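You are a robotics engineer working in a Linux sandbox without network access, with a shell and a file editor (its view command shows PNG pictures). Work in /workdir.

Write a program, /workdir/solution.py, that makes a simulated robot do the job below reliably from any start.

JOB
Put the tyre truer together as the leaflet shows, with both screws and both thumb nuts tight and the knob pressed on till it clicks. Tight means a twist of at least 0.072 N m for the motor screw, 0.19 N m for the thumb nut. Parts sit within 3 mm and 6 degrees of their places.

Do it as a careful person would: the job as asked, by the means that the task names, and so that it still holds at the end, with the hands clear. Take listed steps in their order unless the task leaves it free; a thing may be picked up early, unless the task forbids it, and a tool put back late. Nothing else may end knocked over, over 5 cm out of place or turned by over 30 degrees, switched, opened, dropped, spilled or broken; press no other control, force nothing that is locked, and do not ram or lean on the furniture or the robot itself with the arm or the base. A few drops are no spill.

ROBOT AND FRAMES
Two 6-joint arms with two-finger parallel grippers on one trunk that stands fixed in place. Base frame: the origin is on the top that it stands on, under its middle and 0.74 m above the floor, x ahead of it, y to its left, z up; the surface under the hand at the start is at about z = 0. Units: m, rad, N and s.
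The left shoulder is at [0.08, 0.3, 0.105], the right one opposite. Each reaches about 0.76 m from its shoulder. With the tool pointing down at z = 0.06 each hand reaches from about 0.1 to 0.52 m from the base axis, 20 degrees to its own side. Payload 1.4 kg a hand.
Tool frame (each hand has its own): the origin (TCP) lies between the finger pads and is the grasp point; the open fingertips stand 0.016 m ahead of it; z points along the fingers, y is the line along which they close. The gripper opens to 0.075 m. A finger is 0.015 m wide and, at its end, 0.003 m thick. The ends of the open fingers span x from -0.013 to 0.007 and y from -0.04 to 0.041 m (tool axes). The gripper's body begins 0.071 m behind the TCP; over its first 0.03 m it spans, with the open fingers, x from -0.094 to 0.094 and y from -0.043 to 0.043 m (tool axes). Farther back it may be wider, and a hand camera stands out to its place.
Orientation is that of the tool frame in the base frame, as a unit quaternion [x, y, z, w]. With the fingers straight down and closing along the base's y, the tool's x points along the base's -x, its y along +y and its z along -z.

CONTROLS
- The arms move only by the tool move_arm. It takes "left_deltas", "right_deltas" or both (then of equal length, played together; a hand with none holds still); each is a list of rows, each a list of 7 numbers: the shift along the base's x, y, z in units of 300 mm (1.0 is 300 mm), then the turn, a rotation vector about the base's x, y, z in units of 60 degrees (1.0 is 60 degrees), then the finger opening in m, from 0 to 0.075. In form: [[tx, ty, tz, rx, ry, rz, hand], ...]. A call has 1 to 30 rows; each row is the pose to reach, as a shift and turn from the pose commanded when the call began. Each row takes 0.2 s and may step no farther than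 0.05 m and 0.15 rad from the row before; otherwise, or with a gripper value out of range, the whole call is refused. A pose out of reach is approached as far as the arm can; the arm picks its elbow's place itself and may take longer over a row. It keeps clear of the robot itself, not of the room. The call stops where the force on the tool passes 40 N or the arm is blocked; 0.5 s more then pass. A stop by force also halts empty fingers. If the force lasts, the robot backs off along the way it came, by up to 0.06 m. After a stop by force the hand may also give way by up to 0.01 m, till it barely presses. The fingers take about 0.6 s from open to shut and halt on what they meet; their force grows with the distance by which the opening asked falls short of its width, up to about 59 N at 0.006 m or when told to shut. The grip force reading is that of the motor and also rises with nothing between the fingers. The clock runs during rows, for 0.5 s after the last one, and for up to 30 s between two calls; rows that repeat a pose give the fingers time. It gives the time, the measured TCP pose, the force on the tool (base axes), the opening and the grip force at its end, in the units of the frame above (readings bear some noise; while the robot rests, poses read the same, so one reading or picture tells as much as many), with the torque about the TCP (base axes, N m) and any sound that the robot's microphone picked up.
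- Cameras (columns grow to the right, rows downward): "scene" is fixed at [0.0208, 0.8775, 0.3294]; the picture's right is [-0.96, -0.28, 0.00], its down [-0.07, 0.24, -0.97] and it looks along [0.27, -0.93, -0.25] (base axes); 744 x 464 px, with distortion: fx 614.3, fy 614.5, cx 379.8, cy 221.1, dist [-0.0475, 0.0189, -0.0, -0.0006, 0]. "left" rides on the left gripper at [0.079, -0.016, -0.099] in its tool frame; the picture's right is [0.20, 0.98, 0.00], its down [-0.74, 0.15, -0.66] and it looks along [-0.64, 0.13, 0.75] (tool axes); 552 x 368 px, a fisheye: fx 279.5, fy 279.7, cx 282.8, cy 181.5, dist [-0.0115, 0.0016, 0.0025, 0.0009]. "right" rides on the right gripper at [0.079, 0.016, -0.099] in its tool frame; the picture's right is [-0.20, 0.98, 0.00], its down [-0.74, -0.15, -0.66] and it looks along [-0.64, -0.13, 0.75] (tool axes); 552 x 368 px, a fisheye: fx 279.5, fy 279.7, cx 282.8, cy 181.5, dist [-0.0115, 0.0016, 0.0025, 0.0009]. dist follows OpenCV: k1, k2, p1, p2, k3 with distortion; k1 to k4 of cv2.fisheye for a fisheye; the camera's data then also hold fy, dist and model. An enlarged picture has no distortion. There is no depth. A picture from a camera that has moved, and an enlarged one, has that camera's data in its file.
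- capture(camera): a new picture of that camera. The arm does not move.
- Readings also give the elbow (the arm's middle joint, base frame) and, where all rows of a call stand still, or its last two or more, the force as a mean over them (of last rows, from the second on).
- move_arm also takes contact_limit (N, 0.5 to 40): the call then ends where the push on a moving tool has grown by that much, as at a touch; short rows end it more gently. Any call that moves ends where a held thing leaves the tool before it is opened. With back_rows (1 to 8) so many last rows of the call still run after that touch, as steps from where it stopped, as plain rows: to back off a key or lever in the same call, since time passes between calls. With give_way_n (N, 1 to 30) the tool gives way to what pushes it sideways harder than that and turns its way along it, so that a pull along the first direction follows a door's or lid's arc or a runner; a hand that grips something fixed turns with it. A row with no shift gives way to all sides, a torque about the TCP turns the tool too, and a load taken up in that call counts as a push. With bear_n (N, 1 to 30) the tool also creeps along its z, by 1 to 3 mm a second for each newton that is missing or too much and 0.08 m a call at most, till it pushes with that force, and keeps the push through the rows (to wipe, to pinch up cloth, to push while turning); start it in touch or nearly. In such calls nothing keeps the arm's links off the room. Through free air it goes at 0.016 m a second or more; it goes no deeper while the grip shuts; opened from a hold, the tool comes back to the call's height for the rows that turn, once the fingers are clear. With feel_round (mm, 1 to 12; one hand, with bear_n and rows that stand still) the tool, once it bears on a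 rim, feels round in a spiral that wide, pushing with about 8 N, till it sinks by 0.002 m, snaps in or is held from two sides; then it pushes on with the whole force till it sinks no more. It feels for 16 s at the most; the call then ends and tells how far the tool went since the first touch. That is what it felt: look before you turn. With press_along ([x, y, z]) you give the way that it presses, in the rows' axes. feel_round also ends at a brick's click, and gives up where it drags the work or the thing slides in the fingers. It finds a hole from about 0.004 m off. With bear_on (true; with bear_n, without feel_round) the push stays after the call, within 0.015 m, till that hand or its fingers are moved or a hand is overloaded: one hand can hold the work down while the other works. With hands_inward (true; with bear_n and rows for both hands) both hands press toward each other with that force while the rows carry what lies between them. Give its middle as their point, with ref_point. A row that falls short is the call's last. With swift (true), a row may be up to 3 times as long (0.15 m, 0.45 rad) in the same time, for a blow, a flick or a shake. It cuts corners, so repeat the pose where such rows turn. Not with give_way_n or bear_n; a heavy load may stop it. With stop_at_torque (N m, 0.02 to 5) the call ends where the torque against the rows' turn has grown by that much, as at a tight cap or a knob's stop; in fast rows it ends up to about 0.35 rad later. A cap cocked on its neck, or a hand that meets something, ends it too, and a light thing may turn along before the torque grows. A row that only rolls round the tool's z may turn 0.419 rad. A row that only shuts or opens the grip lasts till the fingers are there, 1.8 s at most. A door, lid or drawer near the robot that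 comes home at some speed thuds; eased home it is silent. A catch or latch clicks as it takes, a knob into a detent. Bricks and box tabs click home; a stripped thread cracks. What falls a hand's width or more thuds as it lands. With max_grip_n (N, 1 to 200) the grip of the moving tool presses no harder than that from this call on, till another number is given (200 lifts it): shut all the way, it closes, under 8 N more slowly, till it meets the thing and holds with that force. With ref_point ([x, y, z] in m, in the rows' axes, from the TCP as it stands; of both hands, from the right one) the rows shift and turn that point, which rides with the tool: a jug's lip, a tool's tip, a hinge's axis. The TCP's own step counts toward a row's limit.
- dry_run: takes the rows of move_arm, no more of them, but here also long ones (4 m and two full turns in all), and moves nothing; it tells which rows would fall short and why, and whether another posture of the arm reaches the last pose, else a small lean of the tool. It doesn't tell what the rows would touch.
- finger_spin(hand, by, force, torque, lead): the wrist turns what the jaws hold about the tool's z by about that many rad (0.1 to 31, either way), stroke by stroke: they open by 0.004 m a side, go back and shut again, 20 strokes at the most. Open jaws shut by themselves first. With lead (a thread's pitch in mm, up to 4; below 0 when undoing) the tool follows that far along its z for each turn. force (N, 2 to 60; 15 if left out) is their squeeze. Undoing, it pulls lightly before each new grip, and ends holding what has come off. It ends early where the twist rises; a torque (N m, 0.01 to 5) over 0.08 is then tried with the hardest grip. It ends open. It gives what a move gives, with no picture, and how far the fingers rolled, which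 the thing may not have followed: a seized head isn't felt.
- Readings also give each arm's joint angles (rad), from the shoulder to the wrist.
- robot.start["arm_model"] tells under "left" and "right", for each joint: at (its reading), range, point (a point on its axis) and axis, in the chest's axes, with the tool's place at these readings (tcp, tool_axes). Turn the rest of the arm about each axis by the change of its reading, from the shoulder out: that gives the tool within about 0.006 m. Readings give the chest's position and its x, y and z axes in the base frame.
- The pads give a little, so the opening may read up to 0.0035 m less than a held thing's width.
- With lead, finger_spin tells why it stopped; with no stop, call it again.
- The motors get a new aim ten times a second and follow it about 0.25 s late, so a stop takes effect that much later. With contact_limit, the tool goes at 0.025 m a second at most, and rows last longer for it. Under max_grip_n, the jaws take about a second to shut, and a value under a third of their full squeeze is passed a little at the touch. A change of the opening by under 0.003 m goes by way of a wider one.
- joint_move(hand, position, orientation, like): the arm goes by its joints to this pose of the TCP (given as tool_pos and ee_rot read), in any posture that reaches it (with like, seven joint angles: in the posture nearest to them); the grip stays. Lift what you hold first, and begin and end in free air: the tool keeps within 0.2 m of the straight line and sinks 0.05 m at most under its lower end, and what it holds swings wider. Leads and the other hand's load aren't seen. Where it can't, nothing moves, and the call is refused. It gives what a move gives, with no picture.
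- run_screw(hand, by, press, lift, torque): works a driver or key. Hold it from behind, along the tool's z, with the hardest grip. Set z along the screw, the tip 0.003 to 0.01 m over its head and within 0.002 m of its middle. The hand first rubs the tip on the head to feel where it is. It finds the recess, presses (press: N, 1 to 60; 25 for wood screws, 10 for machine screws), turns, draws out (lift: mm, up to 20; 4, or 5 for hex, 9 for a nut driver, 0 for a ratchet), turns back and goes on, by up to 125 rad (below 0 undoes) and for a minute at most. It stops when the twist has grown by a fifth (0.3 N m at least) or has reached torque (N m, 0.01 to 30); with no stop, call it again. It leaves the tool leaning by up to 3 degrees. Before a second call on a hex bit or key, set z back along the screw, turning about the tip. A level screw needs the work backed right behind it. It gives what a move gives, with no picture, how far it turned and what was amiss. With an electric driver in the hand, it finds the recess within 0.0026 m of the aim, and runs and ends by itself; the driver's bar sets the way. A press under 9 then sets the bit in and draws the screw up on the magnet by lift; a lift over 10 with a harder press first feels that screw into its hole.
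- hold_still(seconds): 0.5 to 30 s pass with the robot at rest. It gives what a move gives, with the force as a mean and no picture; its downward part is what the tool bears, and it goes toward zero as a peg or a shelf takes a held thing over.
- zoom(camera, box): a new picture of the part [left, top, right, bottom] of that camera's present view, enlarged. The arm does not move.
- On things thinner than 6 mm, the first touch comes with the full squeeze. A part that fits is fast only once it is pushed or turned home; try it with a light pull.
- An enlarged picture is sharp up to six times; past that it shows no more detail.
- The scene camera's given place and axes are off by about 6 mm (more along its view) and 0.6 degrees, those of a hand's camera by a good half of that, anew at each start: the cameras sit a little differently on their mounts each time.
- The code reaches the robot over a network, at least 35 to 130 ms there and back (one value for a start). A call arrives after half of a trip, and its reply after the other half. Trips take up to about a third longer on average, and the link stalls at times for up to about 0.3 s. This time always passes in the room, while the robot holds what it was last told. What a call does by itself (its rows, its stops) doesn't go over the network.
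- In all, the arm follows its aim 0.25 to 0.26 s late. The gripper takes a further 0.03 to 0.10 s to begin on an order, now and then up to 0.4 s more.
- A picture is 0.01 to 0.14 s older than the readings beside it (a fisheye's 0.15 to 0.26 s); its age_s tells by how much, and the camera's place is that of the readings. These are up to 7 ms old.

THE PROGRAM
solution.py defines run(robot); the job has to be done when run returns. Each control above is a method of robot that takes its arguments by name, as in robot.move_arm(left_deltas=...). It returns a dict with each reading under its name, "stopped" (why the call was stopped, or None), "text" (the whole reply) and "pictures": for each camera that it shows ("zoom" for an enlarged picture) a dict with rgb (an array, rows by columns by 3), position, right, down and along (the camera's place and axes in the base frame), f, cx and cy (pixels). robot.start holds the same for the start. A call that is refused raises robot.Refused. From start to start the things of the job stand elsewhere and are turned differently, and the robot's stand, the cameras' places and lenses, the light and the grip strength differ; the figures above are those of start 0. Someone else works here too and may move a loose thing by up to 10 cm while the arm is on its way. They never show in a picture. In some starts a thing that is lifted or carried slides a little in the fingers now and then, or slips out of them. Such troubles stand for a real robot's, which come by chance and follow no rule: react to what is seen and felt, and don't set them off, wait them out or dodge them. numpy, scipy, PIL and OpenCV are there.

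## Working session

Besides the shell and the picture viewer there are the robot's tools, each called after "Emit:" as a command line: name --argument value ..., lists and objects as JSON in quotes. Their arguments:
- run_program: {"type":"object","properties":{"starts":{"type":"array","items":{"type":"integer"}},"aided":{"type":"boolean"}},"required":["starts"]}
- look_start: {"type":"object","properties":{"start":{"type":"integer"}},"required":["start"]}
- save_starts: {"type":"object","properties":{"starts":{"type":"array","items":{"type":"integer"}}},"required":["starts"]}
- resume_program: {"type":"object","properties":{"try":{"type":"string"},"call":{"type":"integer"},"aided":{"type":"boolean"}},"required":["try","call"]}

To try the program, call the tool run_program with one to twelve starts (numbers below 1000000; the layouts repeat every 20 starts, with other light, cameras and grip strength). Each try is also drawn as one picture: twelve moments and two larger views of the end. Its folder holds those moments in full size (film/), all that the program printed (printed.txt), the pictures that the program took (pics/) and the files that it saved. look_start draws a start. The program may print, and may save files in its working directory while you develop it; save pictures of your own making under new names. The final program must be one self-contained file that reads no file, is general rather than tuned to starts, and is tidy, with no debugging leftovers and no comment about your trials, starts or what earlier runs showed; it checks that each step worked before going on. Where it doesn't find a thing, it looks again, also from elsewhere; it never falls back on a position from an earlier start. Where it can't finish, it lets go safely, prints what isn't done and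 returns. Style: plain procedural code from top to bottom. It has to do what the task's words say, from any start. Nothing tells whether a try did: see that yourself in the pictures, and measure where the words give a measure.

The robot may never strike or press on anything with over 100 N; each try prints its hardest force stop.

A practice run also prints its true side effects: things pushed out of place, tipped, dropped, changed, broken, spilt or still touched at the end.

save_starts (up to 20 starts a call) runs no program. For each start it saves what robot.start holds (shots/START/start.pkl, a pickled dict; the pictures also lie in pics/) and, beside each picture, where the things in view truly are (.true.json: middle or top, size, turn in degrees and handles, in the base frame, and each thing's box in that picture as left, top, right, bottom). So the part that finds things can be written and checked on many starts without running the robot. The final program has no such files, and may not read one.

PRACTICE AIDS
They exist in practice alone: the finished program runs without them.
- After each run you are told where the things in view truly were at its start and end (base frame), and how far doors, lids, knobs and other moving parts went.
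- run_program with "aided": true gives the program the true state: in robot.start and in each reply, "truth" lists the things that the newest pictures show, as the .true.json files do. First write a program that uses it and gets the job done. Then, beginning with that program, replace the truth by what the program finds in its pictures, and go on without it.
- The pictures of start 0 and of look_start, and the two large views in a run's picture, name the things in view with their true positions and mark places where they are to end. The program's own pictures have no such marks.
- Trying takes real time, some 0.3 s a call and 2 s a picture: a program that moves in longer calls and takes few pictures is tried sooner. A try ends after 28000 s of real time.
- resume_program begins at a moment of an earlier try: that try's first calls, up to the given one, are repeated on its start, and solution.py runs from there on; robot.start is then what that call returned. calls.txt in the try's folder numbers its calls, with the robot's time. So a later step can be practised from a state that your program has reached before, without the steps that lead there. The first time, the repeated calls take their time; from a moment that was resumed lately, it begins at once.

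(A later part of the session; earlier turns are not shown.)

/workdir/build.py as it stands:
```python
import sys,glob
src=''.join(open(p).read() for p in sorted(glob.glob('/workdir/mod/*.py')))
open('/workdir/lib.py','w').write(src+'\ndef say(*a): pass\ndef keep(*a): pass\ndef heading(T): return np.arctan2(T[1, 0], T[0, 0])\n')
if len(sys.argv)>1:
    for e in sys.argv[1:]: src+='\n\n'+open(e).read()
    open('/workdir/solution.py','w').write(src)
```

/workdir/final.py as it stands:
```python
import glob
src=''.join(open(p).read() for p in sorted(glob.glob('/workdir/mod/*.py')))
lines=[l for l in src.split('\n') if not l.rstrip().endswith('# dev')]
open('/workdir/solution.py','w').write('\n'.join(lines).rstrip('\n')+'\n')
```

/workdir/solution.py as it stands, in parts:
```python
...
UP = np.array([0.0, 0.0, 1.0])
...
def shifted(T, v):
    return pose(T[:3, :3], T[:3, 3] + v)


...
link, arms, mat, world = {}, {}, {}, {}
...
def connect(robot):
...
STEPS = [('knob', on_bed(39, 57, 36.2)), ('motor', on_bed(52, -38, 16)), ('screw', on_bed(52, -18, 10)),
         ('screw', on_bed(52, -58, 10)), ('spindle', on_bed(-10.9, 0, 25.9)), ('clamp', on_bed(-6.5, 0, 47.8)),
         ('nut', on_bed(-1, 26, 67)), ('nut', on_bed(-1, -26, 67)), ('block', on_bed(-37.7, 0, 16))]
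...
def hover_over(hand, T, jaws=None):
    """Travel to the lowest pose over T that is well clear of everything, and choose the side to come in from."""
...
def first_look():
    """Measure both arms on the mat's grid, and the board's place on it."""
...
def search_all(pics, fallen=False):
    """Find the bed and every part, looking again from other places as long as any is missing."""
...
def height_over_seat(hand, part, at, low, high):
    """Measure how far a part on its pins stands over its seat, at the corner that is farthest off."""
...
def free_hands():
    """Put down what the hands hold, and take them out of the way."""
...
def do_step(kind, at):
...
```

```bash
cd /workdir && cat > exp/r4.py <<'EOF'
def main(robot):
    global tighten
    connect(robot)
    search_all(first_look())
    def tighten(part, at):
        hover_over(part['hand'], shifted(world['bed'] @ at @ part['grasp'], UP * 0.006), 0.04)
        height_over_seat(part['hand'], part, at, -0.002, 0.01)
        return True
    for kind, at in STEPS[4:8]:
        do_step(kind, at)
    free_hands()
EOF
python build.py exp/dev.py exp/r4.py && python -m py_compile solution.py
```

```text
(no output)
```

Emit:
run_program --starts '[208,213,228,233,203,207,211,215,218,200,206,217]'

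```text
start 208: the program ran to its end; ended at 292 s after 234 calls; force stops 0; side effects: none; picture: runs/052_start208/film.png
truly, at the start (base frame, m): truer motor middle [0.223, 0.22, 0.027], turned 156.0 degrees; wheel spindle middle [0.477, -0.19, 0.021], turned -152.0 degrees; spindle clamp middle [0.37, -0.215, 0.016], turned 60.0 degrees; abrasive block middle [0.463, -0.326, 0.025], turned 2.0 degrees; motor screw middle [0.319, 0.348, 0.014], turned 174.0 degrees; motor screw middle [0.255, 0.137, 0.014], turned -104.0 degrees; thumb nut middle [0.197, -0.175, 0.009], turned 122.0 degrees; thumb nut middle [0.219, 0.048, 0.013], turned -61.0 degrees; speed knob middle [0.255, 0.34, 0.014], turned -112.0 degrees; stubby screwdriver middle [0.389, 0.321, 0.054], turned 76.0 degrees; truer bed middle [0.378, 0.025, 0.043], turned -90.0 degrees; truer work board middle [0.37, 0.025, 0.02], turned -90.0 degrees; truer leaflet middle [0.642, 0.025, 0.133], turned -90.0 degrees
truly, at the end (base frame, m): truer motor middle [0.223, 0.22, 0.027], turned 156.0 degrees; wheel spindle middle [0.368, 0.024, 0.048], turned 90.0 degrees; spindle clamp middle [0.372, 0.025, 0.064], turned -91.0 degrees; abrasive block middle [0.463, -0.326, 0.025], turned 2.0 degrees; motor screw middle [0.319, 0.348, 0.014], turned 174.0 degrees; motor screw middle [0.255, 0.137, 0.014], turned -104.0 degrees; thumb nut middle [0.377, -0.001, 0.085], turned 51.0 degrees; thumb nut middle [0.378, 0.051, 0.085], turned -46.0 degrees; speed knob middle [0.255, 0.34, 0.014], turned -112.0 degrees; stubby screwdriver middle [0.389, 0.321, 0.054], turned 74.0 degrees; truer work board middle [0.37, 0.025, 0.02], turned -90.0 degrees; truer bed middle [0.379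, 0.025, 0.043], turned -90.0 degrees; red tape gun middle [0.199, 0.842, 0.029], turned 2.0 degrees

start 213: the program ran to its end; ended at 298 s after 229 calls; force stops 0; side effects: none; picture: runs/052_start213/film.png
truly, at the start (base frame, m): truer motor middle [0.217, 0.25, 0.027], turned 30.0 degrees; wheel spindle middle [0.25, -0.383, 0.021], turned -92.0 degrees; spindle clamp middle [0.259, -0.245, 0.016], turned -90.0 degrees; abrasive block middle [0.324, -0.492, 0.025], turned -129.0 degrees; motor screw middle [0.464, 0.111, 0.014], turned -5.0 degrees; thumb nut middle [0.347, -0.405, 0.013], turned 49.0 degrees; thumb nut middle [0.146, 0.028, 0.009], turned -41.0 degrees; speed knob middle [0.165, -0.148, 0.014], turned 84.0 degrees; stubby screwdriver middle [0.339, 0.221, 0.054], turned 76.0 degrees; truer bed middle [0.328, -0.075, 0.043], turned -90.0 degrees; truer work board middle [0.32, -0.075, 0.02], turned -90.0 degrees; truer leaflet middle [0.595, -0.101, 0.133], turned -91.0 degrees
truly, at the end (base frame, m): truer motor middle [0.217, 0.25, 0.027], turned 30.0 degrees; wheel spindle middle [0.317, -0.076, 0.048], turned -90.0 degrees; spindle clamp middle [0.322, -0.076, 0.064], turned -90.0 degrees; abrasive block middle [0.324, -0.492, 0.025], turned -129.0 degrees; motor screw middle [0.464, 0.111, 0.014], turned -5.0 degrees; thumb nut middle [0.327, -0.101, 0.085], turned -39.0 degrees; speed knob middle [0.165, -0.148, 0.014], turned 84.0 degrees; stubby screwdriver middle [0.338, 0.221, 0.054], turned 58.0 degrees; truer bed middle [0.328, -0.075, 0.043], turned -90.0 degrees; truer work board middle [0.32, -0.075, 0.02], turned -90.0 degrees; red tape gun middle [0.149, 0.742, 0.029], turned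 2.0 degrees

start 228: the program ran to its end; ended at 314 s after 241 calls; force stops 0; side effects: none; picture: runs/052_start228/film.png
truly, at the start (base frame, m): truer motor middle [0.223, 0.22, 0.027], turned 156.0 degrees; wheel spindle middle [0.477, -0.19, 0.021], turned -152.0 degrees; spindle clamp middle [0.37, -0.215, 0.016], turned 60.0 degrees; abrasive block middle [0.463, -0.326, 0.025], turned 2.0 degrees; motor screw middle [0.319, 0.348, 0.014], turned 174.0 degrees; motor screw middle [0.255, 0.137, 0.014], turned -104.0 degrees; thumb nut middle [0.197, -0.175, 0.009], turned 122.0 degrees; thumb nut middle [0.219, 0.048, 0.013], turned -61.0 degrees; speed knob middle [0.255, 0.34, 0.014], turned -112.0 degrees; stubby screwdriver middle [0.389, 0.321, 0.054], turned 76.0 degrees; truer bed middle [0.378, 0.025, 0.043], turned -90.0 degrees; truer work board middle [0.37, 0.025, 0.02], turned -90.0 degrees; truer leaflet middle [0.642, 0.025, 0.133], turned -90.0 degrees
truly, at the end (base frame, m): truer motor middle [0.223, 0.22, 0.027], turned 156.0 degrees; wheel spindle middle [0.366, 0.023, 0.048], turned 90.0 degrees; spindle clamp middle [0.371, 0.023, 0.064], turned -90.0 degrees; abrasive block middle [0.463, -0.326, 0.025], turned 2.0 degrees; motor screw middle [0.319, 0.348, 0.014], turned 174.0 degrees; motor screw middle [0.255, 0.137, 0.014], turned -104.0 degrees; thumb nut middle [0.376, -0.003, 0.085], turned 54.0 degrees; thumb nut middle [0.376, 0.049, 0.085], turned -70.0 degrees; speed knob middle [0.255, 0.34, 0.014], turned -112.0 degrees; stubby screwdriver middle [0.388, 0.321, 0.054], turned 73.0 degrees; truer work board middle [0.37, 0.025, 0.02], turned -90.0 degrees; truer bed middle [0.377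, 0.023, 0.043], turned -90.0 degrees; red tape gun middle [0.199, 0.842, 0.029], turned 2.0 degrees

start 233: the program ran to its end; ended at 298 s after 235 calls; force stops 0; side effects: none; picture: runs/052_start233/film.png
truly, at the start (base frame, m): truer motor middle [0.217, 0.25, 0.027], turned 30.0 degrees; wheel spindle middle [0.25, -0.383, 0.021], turned -92.0 degrees; spindle clamp middle [0.259, -0.245, 0.016], turned -90.0 degrees; abrasive block middle [0.324, -0.492, 0.025], turned -129.0 degrees; motor screw middle [0.198, 0.076, 0.014], turned 177.0 degrees; motor screw middle [0.464, 0.111, 0.014], turned -5.0 degrees; thumb nut middle [0.347, -0.405, 0.013], turned 49.0 degrees; thumb nut middle [0.146, 0.028, 0.009], turned -41.0 degrees; speed knob middle [0.165, -0.148, 0.014], turned 84.0 degrees; stubby screwdriver middle [0.339, 0.221, 0.054], turned 76.0 degrees; truer bed middle [0.328, -0.075, 0.043], turned -90.0 degrees; truer work board middle [0.32, -0.075, 0.02], turned -90.0 degrees; truer leaflet middle [0.595, -0.101, 0.133], turned -91.0 degrees
truly, at the end (base frame, m): truer motor middle [0.217, 0.25, 0.027], turned 30.0 degrees; wheel spindle middle [0.317, -0.075, 0.048], turned -90.0 degrees; spindle clamp middle [0.322, -0.076, 0.064], turned -90.0 degrees; abrasive block middle [0.324, -0.492, 0.025], turned -129.0 degrees; motor screw middle [0.464, 0.111, 0.014], turned -5.0 degrees; thumb nut middle [0.327, -0.101, 0.085], turned -37.0 degrees; speed knob middle [0.165, -0.148, 0.014], turned 84.0 degrees; stubby screwdriver middle [0.338, 0.221, 0.054], turned 66.0 degrees; truer bed middle [0.328, -0.075, 0.043], turned -90.0 degrees; truer work board middle [0.32, -0.075, 0.02], turned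 -90.0 degrees; red tape gun middle [0.149, 0.742, 0.029], turned 2.0 degrees

start 203: the program ran to its end; ended at 385 s after 294 calls; force stops 0; side effects: none; picture: runs/052_start203/film.png
truly, at the start (base frame, m): truer motor middle [0.284, 0.218, 0.027], turned -28.0 degrees; wheel spindle middle [0.483, -0.254, 0.021], turned 49.0 degrees; spindle clamp middle [0.27, -0.246, 0.016], turned -33.0 degrees; abrasive block middle [0.459, -0.383, 0.025], turned 68.0 degrees; motor screw middle [0.375, 0.114, 0.014], turned 92.0 degrees; motor screw middle [0.52, 0.145, 0.014], turned 63.0 degrees; thumb nut middle [0.234, -0.137, 0.013], turned 95.0 degrees; thumb nut middle [0.504, -0.014, 0.013], turned 73.0 degrees; speed knob middle [0.221, 0.142, 0.014], turned 84.0 degrees; stubby screwdriver middle [0.388, 0.271, 0.054], turned 64.0 degrees; truer bed middle [0.378, -0.025, 0.043], turned -90.0 degrees; truer work board middle [0.37, -0.025, 0.02], turned -90.0 degrees; truer leaflet middle [0.642, -0.025, 0.133], turned -90.0 degrees
truly, at the end (base frame, m): truer motor middle [0.284, 0.218, 0.027], turned -28.0 degrees; wheel spindle middle [0.367, -0.026, 0.048], turned 90.0 degrees; spindle clamp middle [0.372, -0.026, 0.064], turned -90.0 degrees; abrasive block middle [0.459, -0.383, 0.025], turned 68.0 degrees; motor screw middle [0.375, 0.114, 0.014], turned 92.0 degrees; motor screw middle [0.52, 0.145, 0.014], turned 63.0 degrees; thumb nut middle [0.377, -0.051, 0.085], turned 96.0 degrees; thumb nut middle [0.377, 0.001, 0.085], turned 67.0 degrees; speed knob middle [0.221, 0.142, 0.014], turned 84.0 degrees; stubby screwdriver middle [0.388, 0.271, 0.054], turned 63.0 degrees; red tape gun middle [0.199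, 0.792, 0.029], turned 2.0 degrees; truer bed middle [0.378, -0.025, 0.043], turned -90.0 degrees; truer work board middle [0.37, -0.025, 0.02], turned -90.0 degrees
Setback with the nut: the nut slipped in the fingers.

start 207: the program ran to its end; ended at 293 s after 234 calls; force stops 0; side effects: none; picture: runs/052_start207/film.png
truly, at the start (base frame, m): truer motor middle [0.203, 0.075, 0.027], turned 62.0 degrees; wheel spindle middle [0.39, -0.124, 0.021], turned 2.0 degrees; spindle clamp middle [0.36, -0.2, 0.016], turned 14.0 degrees; abrasive block middle [0.277, -0.273, 0.025], turned -76.0 degrees; motor screw middle [0.344, 0.305, 0.014], turned -151.0 degrees; motor screw middle [0.187, 0.223, 0.008], turned -5.0 degrees; thumb nut middle [0.495, -0.176, 0.013], turned 21.0 degrees; thumb nut middle [0.087, -0.083, 0.007], turned 23.0 degrees; speed knob middle [0.441, 0.171, 0.014], turned 5.0 degrees; stubby screwdriver middle [0.388, 0.321, 0.054], turned 65.0 degrees; truer bed middle [0.378, 0.025, 0.043], turned -90.0 degrees; truer work board middle [0.37, 0.025, 0.02], turned -90.0 degrees; truer leaflet middle [0.642, 0.025, 0.133], turned -90.0 degrees
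truly, at the end (base frame, m): truer motor middle [0.203, 0.075, 0.027], turned 62.0 degrees; wheel spindle middle [0.367, 0.024, 0.048], turned -90.0 degrees; spindle clamp middle [0.372, 0.024, 0.064], turned -90.0 degrees; abrasive block middle [0.277, -0.273, 0.025], turned -76.0 degrees; motor screw middle [0.344, 0.305, 0.014], turned -151.0 degrees; thumb nut middle [0.377, 0.051, 0.085], turned 52.0 degrees; thumb nut middle [0.377, -0.001, 0.085], turned -38.0 degrees; speed knob middle [0.441, 0.171, 0.014], turned 5.0 degrees; stubby screwdriver middle [0.388, 0.321, 0.054], turned 63.0 degrees; truer work board middle [0.37, 0.025, 0.02], turned -90.0 degrees

start 211: the program ran to its end; ended at 296 s after 225 calls; force stops 0; side effects: none; picture: runs/052_start211/film.png
truly, at the start (base frame, m): truer motor middle [0.402, 0.222, 0.027], turned -4.0 degrees; wheel spindle middle [0.383, -0.226, 0.021], turned -46.0 degrees; spindle clamp middle [0.285, -0.253, 0.016], turned -63.0 degrees; abrasive block middle [0.506, -0.254, 0.025], turned -76.0 degrees; motor screw middle [0.386, 0.269, 0.014], turned -155.0 degrees; motor screw middle [0.268, 0.004, 0.014], turned 133.0 degrees; thumb nut middle [0.395, -0.334, 0.013], turned 95.0 degrees; thumb nut middle [0.262, 0.071, 0.013], turned 165.0 degrees; speed knob middle [0.244, 0.151, 0.014], turned 46.0 degrees; stubby screwdriver middle [0.389, 0.371, 0.054], turned 76.0 degrees; truer bed middle [0.378, 0.075, 0.043], turned -90.0 degrees; truer work board middle [0.37, 0.075, 0.02], turned -90.0 degrees; truer leaflet middle [0.647, 0.06, 0.133], turned -89.0 degrees
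truly, at the end (base frame, m): truer motor middle [0.402, 0.222, 0.027], turned -4.0 degrees; wheel spindle middle [0.367, 0.076, 0.048], turned -90.0 degrees; spindle clamp middle [0.372, 0.075, 0.064], turned -90.0 degrees; abrasive block middle [0.506, -0.254, 0.025], turned -76.0 degrees; motor screw middle [0.386, 0.269, 0.014], turned -155.0 degrees; motor screw middle [0.268, 0.004, 0.014], turned 133.0 degrees; thumb nut middle [0.377, 0.049, 0.085], turned 20.0 degrees; thumb nut middle [0.377, 0.101, 0.085], turned -128.0 degrees; speed knob middle [0.244, 0.151, 0.014], turned 46.0 degrees; stubby screwdriver middle [0.388, 0.371, 0.054], turned 73.0 degrees; truer work board middle [0.37, 0.075, 0.02], turned -90.0 degrees; truer bed middle [0.378, 0.075, 0.043], turned -90.0 degrees

start 215: the program ran to its end; ended at 346 s after 257 calls; force stops 0; side effects: none; picture: runs/052_start215/film.png
truly, at the start (base frame, m): truer motor middle [0.291, 0.284, 0.027], turned -133.0 degrees; wheel spindle middle [0.383, -0.402, 0.021], turned 74.0 degrees; spindle clamp middle [0.261, -0.036, 0.016], turned -119.0 degrees; abrasive block middle [0.353, -0.306, 0.025], turned 159.0 degrees; motor screw middle [0.241, -0.197, 0.014], turned 30.0 degrees; motor screw middle [0.225, 0.244, 0.014], turned -161.0 degrees; thumb nut middle [0.465, -0.281, 0.013], turned -169.0 degrees; thumb nut middle [0.342, -0.159, 0.013], turned 92.0 degrees; speed knob middle [0.496, 0.221, 0.014], turned 13.0 degrees; stubby screwdriver middle [0.389, 0.271, 0.054], turned 76.0 degrees; truer bed middle [0.378, -0.025, 0.043], turned -90.0 degrees; truer work board middle [0.37, -0.025, 0.02], turned -90.0 degrees; truer leaflet middle [0.642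, -0.025, 0.133], turned -90.0 degrees
truly, at the end (base frame, m): truer motor middle [0.291, 0.284, 0.027], turned -133.0 degrees; wheel spindle middle [0.367, -0.026, 0.048], turned 90.0 degrees; spindle clamp middle [0.372, -0.025, 0.064], turned -90.0 degrees; abrasive block middle [0.353, -0.306, 0.025], turned 159.0 degrees; motor screw middle [0.241, -0.197, 0.014], turned 30.0 degrees; motor screw middle [0.225, 0.244, 0.014], turned -161.0 degrees; thumb nut middle [0.377, 0.001, 0.085], turned -142.0 degrees; thumb nut middle [0.377, -0.051, 0.085], turned 110.0 degrees; speed knob middle [0.496, 0.221, 0.014], turned 13.0 degrees; stubby screwdriver middle [0.388, 0.271, 0.054], turned 73.0 degrees; red tape gun middle [0.199, 0.792, 0.029], turned 2.0 degrees; truer work board middle [0.37, -0.025, 0.02], turned -90.0 degrees
Setback with the spindle: the spindle is not where it was.

start 218: the program ran to its end; ended at 270 s after 209 calls; force stops 0; side effects: none; picture: runs/052_start218/film.png
truly, at the start (base frame, m): truer motor middle [0.222, 0.086, 0.027], turned -5.0 degrees; wheel spindle middle [0.367, -0.393, 0.021], turned 22.0 degrees; spindle clamp middle [0.218, -0.176, 0.013], turned -160.0 degrees; abrasive block middle [0.275, -0.327, 0.025], turned 96.0 degrees; motor screw middle [0.352, 0.086, 0.014], turned -12.0 degrees; thumb nut middle [0.365, 0.13, 0.013], turned -162.0 degrees; thumb nut middle [0.242, -0.245, 0.013], turned 178.0 degrees; speed knob middle [0.267, 0.157, 0.014], turned 57.0 degrees; stubby screwdriver middle [0.388, 0.271, 0.054], turned 64.0 degrees; truer bed middle [0.378, -0.025, 0.043], turned -90.0 degrees; truer work board middle [0.37, -0.025, 0.02], turned -90.0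 degrees; truer leaflet middle [0.642, -0.025, 0.133], turned -90.0 degrees
truly, at the end (base frame, m): truer motor middle [0.222, 0.086, 0.027], turned -5.0 degrees; wheel spindle middle [0.367, -0.026, 0.048], turned 90.0 degrees; spindle clamp middle [0.372, -0.026, 0.064], turned -90.0 degrees; abrasive block middle [0.275, -0.327, 0.025], turned 96.0 degrees; motor screw middle [0.352, 0.086, 0.014], turned -12.0 degrees; thumb nut middle [0.377, -0.052, 0.085], turned 172.0 degrees; thumb nut middle [0.377, 0.0, 0.085], turned -33.0 degrees; speed knob middle [0.267, 0.157, 0.014], turned 57.0 degrees; stubby screwdriver middle [0.388, 0.271, 0.054], turned 63.0 degrees; red tape gun middle [0.199, 0.792, 0.029], turned 2.0 degrees; truer bed middle [0.378, -0.026, 0.043], turned -90.0 degrees; truer work board middle [0.37, -0.025, 0.02], turned -90.0 degrees

start 200: the program ran to its end; ended at 295 s after 223 calls; force stops 0; side effects: none; picture: runs/052_start200/film.png
truly, at the start (base frame, m): truer motor middle [0.389, 0.254, 0.027], turned 161.0 degrees; wheel spindle middle [0.475, -0.292, 0.021], turned -177.0 degrees; spindle clamp middle [0.195, 0.158, 0.013], turned 172.0 degrees; abrasive block middle [0.274, -0.212, 0.025], turned -9.0 degrees; motor screw middle [0.464, 0.151, 0.014], turned 57.0 degrees; motor screw middle [0.291, 0.353, 0.014], turned 135.0 degrees; thumb nut middle [0.357, -0.308, 0.013], turned -19.0 degrees; thumb nut middle [0.458, -0.184, 0.013], turned -9.0 degrees; speed knob middle [0.255, 0.203, 0.014], turned -146.0 degrees; stubby screwdriver middle [0.389, 0.371, 0.054], turned 76.0 degrees; truer bed middle [0.378, 0.075, 0.043], turned -90.0 degrees; truer work board middle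 [0.37, 0.075, 0.02], turned -90.0 degrees; truer leaflet middle [0.645, 0.058, 0.133], turned -91.0 degrees
truly, at the end (base frame, m): truer motor middle [0.389, 0.254, 0.027], turned 161.0 degrees; wheel spindle middle [0.366, 0.076, 0.048], turned 90.0 degrees; spindle clamp middle [0.37, 0.076, 0.064], turned -90.0 degrees; abrasive block middle [0.274, -0.212, 0.025], turned -9.0 degrees; motor screw middle [0.464, 0.151, 0.014], turned 57.0 degrees; motor screw middle [0.291, 0.353, 0.014], turned 135.0 degrees; thumb nut middle [0.376, 0.102, 0.085], turned 6.0 degrees; thumb nut middle [0.376, 0.05, 0.085], turned -115.0 degrees; speed knob middle [0.255, 0.203, 0.014], turned -146.0 degrees; stubby screwdriver middle [0.389, 0.371, 0.054], turned 73.0 degrees; truer work board middle [0.37, 0.075, 0.02], turned -90.0 degrees; truer bed middle [0.377, 0.076, 0.043], turned -90.0 degrees

start 206: the program ran to its end; ended at 266 s after 208 calls; force stops 0; side effects: none; picture: runs/052_start206/film.png
truly, at the start (base frame, m): truer motor middle [0.382, 0.135, 0.027], turned 170.0 degrees; wheel spindle middle [0.351, -0.231, 0.021], turned -71.0 degrees; spindle clamp middle [0.238, -0.261, 0.016], turned -119.0 degrees; abrasive block middle [0.453, -0.337, 0.025], turned 27.0 degrees; motor screw middle [0.482, 0.163, 0.014], turned -66.0 degrees; motor screw middle [0.262, 0.047, 0.014], turned -97.0 degrees; thumb nut middle [0.493, -0.211, 0.013], turned -19.0 degrees; thumb nut middle [0.399, -0.436, 0.013], turned -116.0 degrees; speed knob middle [0.197, 0.135, 0.011], turned -101.0 degrees; stubby screwdriver middle [0.389, 0.271, 0.054], turned 76.0 degrees; truer bed middle [0.378, -0.025, 0.043], turned -90.0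 degrees; truer work board middle [0.37, -0.025, 0.02], turned -90.0 degrees; truer leaflet middle [0.648, -0.012, 0.133], turned -91.0 degrees
truly, at the end (base frame, m): truer motor middle [0.382, 0.135, 0.027], turned 170.0 degrees; wheel spindle middle [0.367, -0.026, 0.048], turned -90.0 degrees; spindle clamp middle [0.372, -0.026, 0.064], turned -90.0 degrees; abrasive block middle [0.453, -0.337, 0.025], turned 27.0 degrees; motor screw middle [0.482, 0.163, 0.014], turned -66.0 degrees; motor screw middle [0.262, 0.047, 0.014], turned -97.0 degrees; thumb nut middle [0.377, -0.051, 0.085], turned 171.0 degrees; thumb nut middle [0.377, 0.001, 0.085], turned 83.0 degrees; speed knob middle [0.197, 0.135, 0.011], turned -101.0 degrees; stubby screwdriver middle [0.389, 0.271, 0.054], turned 73.0 degrees; red tape gun middle [0.199, 0.792, 0.029], turned 2.0 degrees; truer bed middle [0.378, -0.025, 0.043], turned -90.0 degrees; truer work board middle [0.37, -0.025, 0.02], turned -90.0 degrees

start 217: the program ran to its end; ended at 280 s after 217 calls; force stops 0; side effects: none; picture: runs/052_start217/film.png
truly, at the start (base frame, m): truer motor middle [0.192, 0.099, 0.026], turned -36.0 degrees; wheel spindle middle [0.409, -0.274, 0.021], turned 173.0 degrees; spindle clamp middle [0.51, 0.12, 0.016], turned -100.0 degrees; abrasive block middle [0.215, -0.227, 0.025], turned 127.0 degrees; motor screw middle [0.308, -0.135, 0.014], turned -49.0 degrees; motor screw middle [0.255, 0.259, 0.014], turned 0.0 degrees; thumb nut middle [0.226, 0.193, 0.013], turned -143.0 degrees; thumb nut middle [0.219, 0.009, 0.013], turned 88.0 degrees; speed knob middle [0.274, 0.199, 0.014], turned 90.0 degrees; stubby screwdriver middle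 [0.389, 0.321, 0.054], turned 76.0 degrees; truer bed middle [0.378, 0.025, 0.043], turned -90.0 degrees; truer work board middle [0.37, 0.025, 0.02], turned -90.0 degrees; truer leaflet middle [0.642, 0.025, 0.133], turned -90.0 degrees
truly, at the end (base frame, m): truer motor middle [0.192, 0.099, 0.026], turned -36.0 degrees; wheel spindle middle [0.366, 0.024, 0.048], turned 90.0 degrees; spindle clamp middle [0.371, 0.024, 0.064], turned -90.0 degrees; abrasive block middle [0.215, -0.227, 0.025], turned 127.0 degrees; motor screw middle [0.308, -0.135, 0.014], turned -49.0 degrees; motor screw middle [0.255, 0.259, 0.014], turned 0.0 degrees; thumb nut middle [0.377, 0.05, 0.085], turned 66.0 degrees; thumb nut middle [0.377, -0.002, 0.085], turned -150.0 degrees; speed knob middle [0.274, 0.199, 0.014], turned 90.0 degrees; stubby screwdriver middle [0.388, 0.321, 0.054], turned 72.0 degrees; truer work board middle [0.37, 0.025, 0.02], turned -90.0 degrees; truer bed middle [0.378, 0.024, 0.043], turned -90.0 degrees; red tape gun middle [0.199, 0.842, 0.029], turned 2.0 degrees
```

```bash
cd /workdir && for d in runs/052_start*; do echo "== $d"; sed -n '/PLAN nut/,$p' $d/log.txt | grep -E "PLAN|try|over seat|TROUBLE|Trace" | sed -e 's/ F .*//' -e 's/  */ /g' | cut -c1-150; done
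```

```text
== runs/052_start200
325 PLAN nut right 0 stage [256.53 3.1 6. ] t 168.5
374 PLAN nut left 1 stage False t 199.5
437 try 0 [ 0.07 0.2 -2.75 7.15 -7.34 -2.13] aside 0.42 ray [ 0.61 -0.23 -0.76]
454 over seat [-0.32 0.16 5.29 -0. -0. 0. ] 0.77
455 PLAN nut right 4 stage False t 238.2
513 try 0 [ 0.36 -0.39 -1.36 3.71 9.29 7.84] aside 0.26 ray [-0.25 0.18 -0.95]
527 over seat [ 0.41 -0.31 5.93 0. 0. -0. ] 0.77
== runs/052_start203
352 PLAN nut right 4 stage False t 189.0
391 TROUBLE the nut slipped in the fingers
497 PLAN nut right 5 stage False t 287.8
560 try 0 [-0.75 -0.01 -2.67 4.11 3.99 -1.61] aside 0.84 ray [ 0.69 0.5 -0.52]
572 over seat [ 0. 0.14 4.5 0. 0. -0. ] 0.82
573 PLAN nut right 1 stage False t 345.7
615 try 0 [-0.6 -0.01 -2.61 -1.98 7.57 -6.75] aside 0.72 ray [ 0.56 0.37 -0.74]
625 over seat [ 0.01 0.14 4.43 0. 0. -0. ] 0.76
== runs/052_start206
315 PLAN nut right 2 stage False t 167.7
387 try 0 [ 0.1 0.64 -1.43 -9.71 -3.41 -3.54] aside 0.31 ray [ 0.01 -0.39 -0.92]
405 over seat [ 0. 0.55 5.96 -0. -0. 0. ] 0.81
405 PLAN nut right 0 stage False t 210.9
481 try 0 [ 0.05 0.49 -0.63 1.9 -1.41 1. ] aside 0.44 ray [ 0.04 -0.53 -0.85]
490 try 1 [ 0.01 0.49 -1.99 -10.03 -4.6 -0.33] aside 0.31 ray [ 0.04 -0.53 -0.84]
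505 over seat [-0.02 0.52 5.67 -0. 0. 0. ] 0.78
== runs/052_start207
362 PLAN nut right 4 stage False t 198.3
429 try 0 [ 0.34 -0.89 1.02 4.97 -5.54 0.33] aside 1.93 ray [ 0.07 -0.31 -0.95]
438 try 1 [ 0.54 -0.89 0.99 3.15 0.89 -0.51] aside 1.98 ray [ 0.06 -0.31 -0.95]
448 try 2 [-0.03 0.72 -1.5 -8.56 2.49 -2.6 ] aside 0.46 ray [ 0.06 -0.32 -0.95]
462 over seat [-0.1 0.18 3.69 -0. -0. -0. ] 0.72
463 PLAN nut right 2 stage False t 244.0
528 try 0 [ -0.01 0.45 -1.7 -11.49 -0.17 -5.99] aside 0.18 ray [ 0. -0.44 -0.9 ]
543 over seat [-0.01 0.5 5.68 -0. -0. 0. ] 0.74
== runs/052_start208
371 PLAN nut left 1 stage False t 201.9
428 try 0 [-0.85 0.49 -2.06 4.77 7.89 0.11] aside 0.64 ray [ 0.55 -0.37 -0.75]
443 over seat [-0.04 0.13 4.72 -0. -0. 0. ] 0.73
443 PLAN nut right 4 stage False t 234.9
454 PLAN nut right 4 stage False t 242.2
463 PLAN nut right 4 stage False t 246.8
518 try 0 [ 0.21 0.78 -1.22 -7.75 2.38 0.73] aside 0.41 ray [-0.05 -0.36 -0.93]
532 over seat [-0.04 0.04 5.04 -0. -0. 0. ] 0.7
== runs/052_start211
348 PLAN nut left 0 stage False t 197.6
418 try 0 [-0.15 -0.33 -2.16 8.63 -8.32 -1.82] aside 0.29 ray [ 0.03 0.54 -0.84]
440 over seat [-0.05 -0.34 5.13 0. -0. 0. ] 0.8
440 PLAN nut right 4 stage False t 236.8
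506 try 0 [ 0.2 -0.38 -1.99 5.27 4.45 0.02] aside 0.36 ray [-0.25 0.18 -0.95]
521 over seat [-0.06 0. 4.67 -0. 0. -0. ] 0.71
== runs/052_start213
312 PLAN nut right 1 stage False t 158.2
379 try 0 [-0.66 0.4 -2.63 15.23 0.71 -5.38] aside 0.87 ray [ 0.54 0.4 -0.74]
397 over seat [-0.01 0.19 4.46 -0. -0. -0. ] 0.7
399 PLAN nut left 10 stage [200.85 3.73 6. ] t 204.4
477 PLAN nut right 1 stage False t 253.1
534 try 0 [-0.52 -0.1 -1.59 -2.41 4.6 1.01] aside 0.11 ray [ 0.62 0.26 -0.74]
548 over seat [-0.09 0.06 4.69 -0. -0. 0. ] 0.78
== runs/052_start215
440 PLAN nut right 2 stage False t 252.6
495 try 0 [ 0.11 0.55 -2.07 -6.04 3.2 0.29] aside 0.45 ray [ 0.02 -0.44 -0.9 ]
514 over seat [-0.01 0.16 4.53 -0. -0. -0. ] 0.67
514 PLAN nut right 1 stage False t 294.1
582 try 0 [-0.31 -0.23 -2.53 -5.6 2.19 -2.37] aside 0.51 ray [ 0.54 0.38 -0.75]
598 over seat [-0.24 -0.21 5.18 0. -0. -0. ] 0.75
== runs/052_start217
352 PLAN nut left 0 stage False t 178.4
418 try 0 [ 0.55 0.29 -1.92 -6.74 10.45 -2.11] aside 0.39 ray [-0.4 -0.38 -0.84]
434 over seat [ 0.1 -0.01 4.63 0. 0. -0. ] 0.72
435 PLAN nut right 2 stage False t 219.2
506 try 0 [ 0.15 0.71 -1.28 -6.52 -1.56 -6.28] aside 0.3 ray [-0. -0.42 -0.91]
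521 over seat [ 0.05 0.41 5.07 -0. -0. 0. ] 0.74
== runs/052_start218
327 PLAN nut right 2 stage False t 163.8
404 try 0 [ 1.46 0.3 -0.09 5.25 -5.24 -1.95] aside 1.6 ray [ 0. -0.44 -0.9 ]
414 try 1 [ -0.04 0.19 -2.5 -10.39 6.51 0.85] aside 0.3 ray [-0.01 -0.44 -0.9 ]
430 over seat [ 0.07 0.44 5.5 -0. -0. 0. ] 0.77
431 PLAN nut left 4 stage False t 213.6
496 try 0 [ 0.28 0.09 -1.56 -6.84 9.97 -3.76] aside 0.13 ray [-0.23 -0.16 -0.96]
511 over seat [ 0.39 0.17 6.11 -0. 0. 0. ] 0.74
== runs/052_start228
386 PLAN nut left 1 stage False t 206.2
445 try 0 [-0.42 0.58 -2.46 10.65 2.23 -4.99] aside 0.71 ray [ 0.56 -0.39 -0.73]
463 over seat [-0.75 0.67 5.64 -0. -0. 0. ] 0.66
463 PLAN nut right 4 stage False t 239.9
478 PLAN nut right 4 stage False t 253.8
490 PLAN nut right 4 stage False t 264.7
540 try 0 [ 2.66 2.43 1.31 10.58 -11.76 2.72] aside 2.88 ray [-0.02 -0.29 -0.96]
548 try 1 [-2.73 0.16 1.24 6.96 9.39 -1.01] aside 3.0 ray [-0.04 -0.3 -0.95]
556 try 2 [ 0.26 0.45 -1.5 -9.15 -2.08 -5.28] aside 0.32 ray [-0.03 -0.31 -0.95]
570 over seat [ 0.27 0.61 6.4 -0. -0. -0. ] 0.7
== runs/052_start233
320 PLAN nut right 1 stage False t 166.1
392 try 0 [-0.86 0.33 -2.33 19.6 2.37 -3.87] aside 0.86 ray [ 0.62 0.24 -0.74]
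407 over seat [ 0.03 0.03 4.51 -0. -0. 0. ] 0.71
410 PLAN nut left 10 stage [196.19 0.07 6. ] t 210.5
480 PLAN nut right 1 stage False t 254.5
531 try 0 [-0.91 -0.1 -1.59 3.28 -0.98 0.23] aside 0.35 ray [ 0.62 0.25 -0.74]
544 over seat [-0.1 0.03 4.4 0. -0. 0. ] 0.75
```

View /workdir/runs/052_start213/film.png

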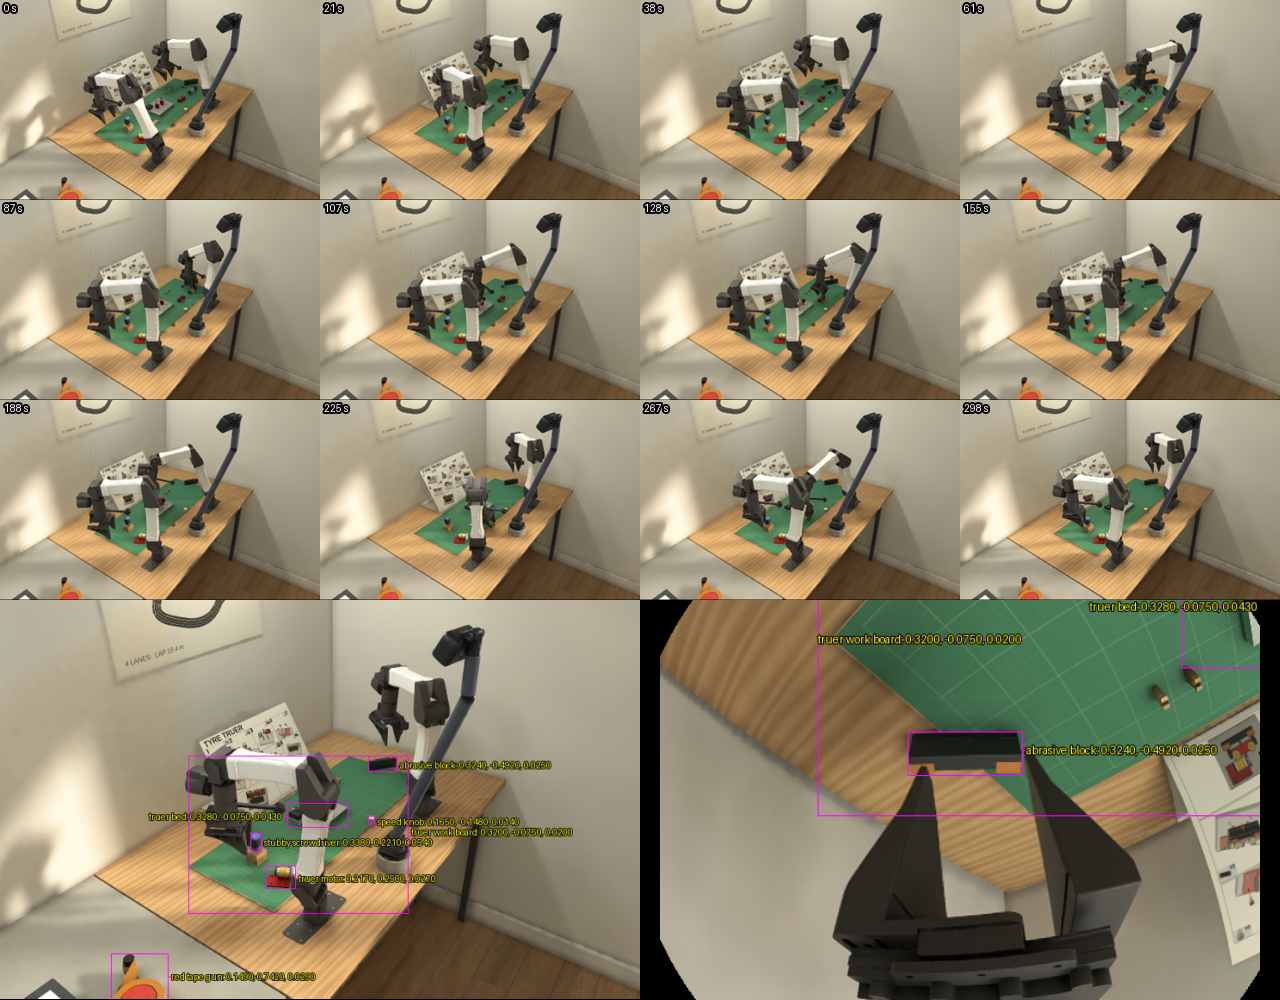

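```bash
cd /workdir && sed -n '/PLAN nut right 4/,/gripped/p' runs/052_start228/log.txt | cut -c1-160 | head -40; sed -n '/PLAN nut right 4/,/gripped/p' runs/052_start208/log.txt | cut -c1-160 | head -30
```

```text
463 PLAN nut right 4 stage False t 239.9
466   travel left z 0.12 to [250. 420. 170.] t 244.3
471   travel right z 0.08 to [ 185.25 -174.24   36.05] t 253.8
478     look nut [   8.04    0.82    2.96   90.42 -603.33   12.73] 0.76 True
478 PLAN nut right 4 stage False t 253.8
484   travel right z 0.11 to [ 187.46 -176.21   37.26] t 264.7
489     look nut [   -0.82     0.43     3.04  1667.41   260.52 -2425.37] 0.75 True
490 PLAN nut right 4 stage False t 264.7
493   travel right z 0.05 to [ 186.23 -176.51   44.03] t 269.2
499     look nut [ 0.07 -0.    0.13  3.16 -3.61  1.77] 0.77 True
503     line up [-0.96  0.09 -1.34 -4.32  0.91  1.81]
508     look nut [ 0.07 -0.14 -0.42 -2.07 -3.27 -1.88] 0.77 True
508     at grasp [ 0.06 -0.51 -0.13 -6.17 -5.37  0.31]
509   gripped nut 23.5 56.4
443 PLAN nut right 4 stage False t 234.9
446   travel left z 0.12 to [250. 420. 170.] t 239.0
447   travel right z 0.08 to [ 191.63 -174.08   37.36] t 242.2
453     look nut [   5.21   -0.49   -0.9   -14.88 -267.81   -2.4 ] 0.51 True
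454 PLAN nut right 4 stage False t 242.2
456   travel right z 0.05 to [ 191.17 -174.26   36.56] t 246.8
462     look nut [    3.8     -0.31     3.04 -1307.49    46.25  2796.57] 0.64 True
463 PLAN nut right 4 stage False t 246.8
466   travel right z 0.05 to [ 188.5  -174.21   37.76] t 251.3
471     look nut [-0.26  1.2   0.8  48.65 -0.96 33.01] 0.63 True
475     line up [-0.35 -1.28 -0.75 -2.36  1.36 -3.12]
480     look nut [ -1.03   0.59   1.09  30.6  -23.32  20.02] 0.74 True
480     at grasp [ -2.08  -0.07   0.68  27.37 -19.97  21.11]
485     look nut [-0.3   0.28  0.1  11.45  0.62  8.23] 0.69 True
485     at grasp [ 0.62 -0.13 -0.62 -3.81 16.75 -2.89]
486   gripped nut 23.4 56.6
```

```bash
cd /workdir && python final.py && python -m py_compile solution.py && cp solution.py tmp/final_053.py && cp -r mod mod_v10 && diff solution.py tmp/final_051.py; awk 'length>130' solution.py | wc -l
```

```text
1111c1111
<     'nut': [grasp(24.6, (0, 0, 10), 4, ALL_ROUND, [lean], 2 * max(lean - 0.2, 0)) for lean in LEANS]
---
>     'nut': [grasp(24.6, (0, 0, 10), 4, ALL_ROUND, [lean]) for lean in LEANS]
1120c1120
<        'nut': (7.5, 5.3, 12), 'block': (11, 5, 3)}
---
>        'nut': (7, 5.7, 12), 'block': (11, 5, 3)}
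1649c1649
<     dip, sunk = min(0.006, mouth - release + 0.002), min(0.002, 0.55 * (mouth - release))
---
>     dip = min(0.006, mouth - release + 0.002)
1667,1670c1667,1668
<         rim, ray = shifted(world['bed'] @ at, UP * mouth), O[:3, 3] - pic['T'][:3, 3]
<         # A nut sinks so little that its height alone proves nothing: it must also be seen in line with its stud.
<         aside = norm(np.cross(ray / norm(ray), (O - shifted(rim, UP * (release - mouth)))[:3, 3])) if kind == 'nut' else 0
<         if O[2, 3] < rim[2, 3] - sunk and aside < 0.0012:
---
>         rim = shifted(world['bed'] @ at, UP * mouth)
>         if O[2, 3] < rim[2, 3] - min(0.002, 0.6 * (mouth - release)):
1674c1672
<         if O[2, 3] > rim[2, 3] + sunk / 2 and attempt % 3 == 0:
---
>         if O[2, 3] > rim[2, 3] + 0.001 and attempt % 3 == 0:
1676c1674,1675
<         elif O[2, 3] > rim[2, 3] + sunk / 2:
---
>         elif O[2, 3] > rim[2, 3] + 0.001:
>             ray = O[:3, 3] - pic['T'][:3, 3]
0
```

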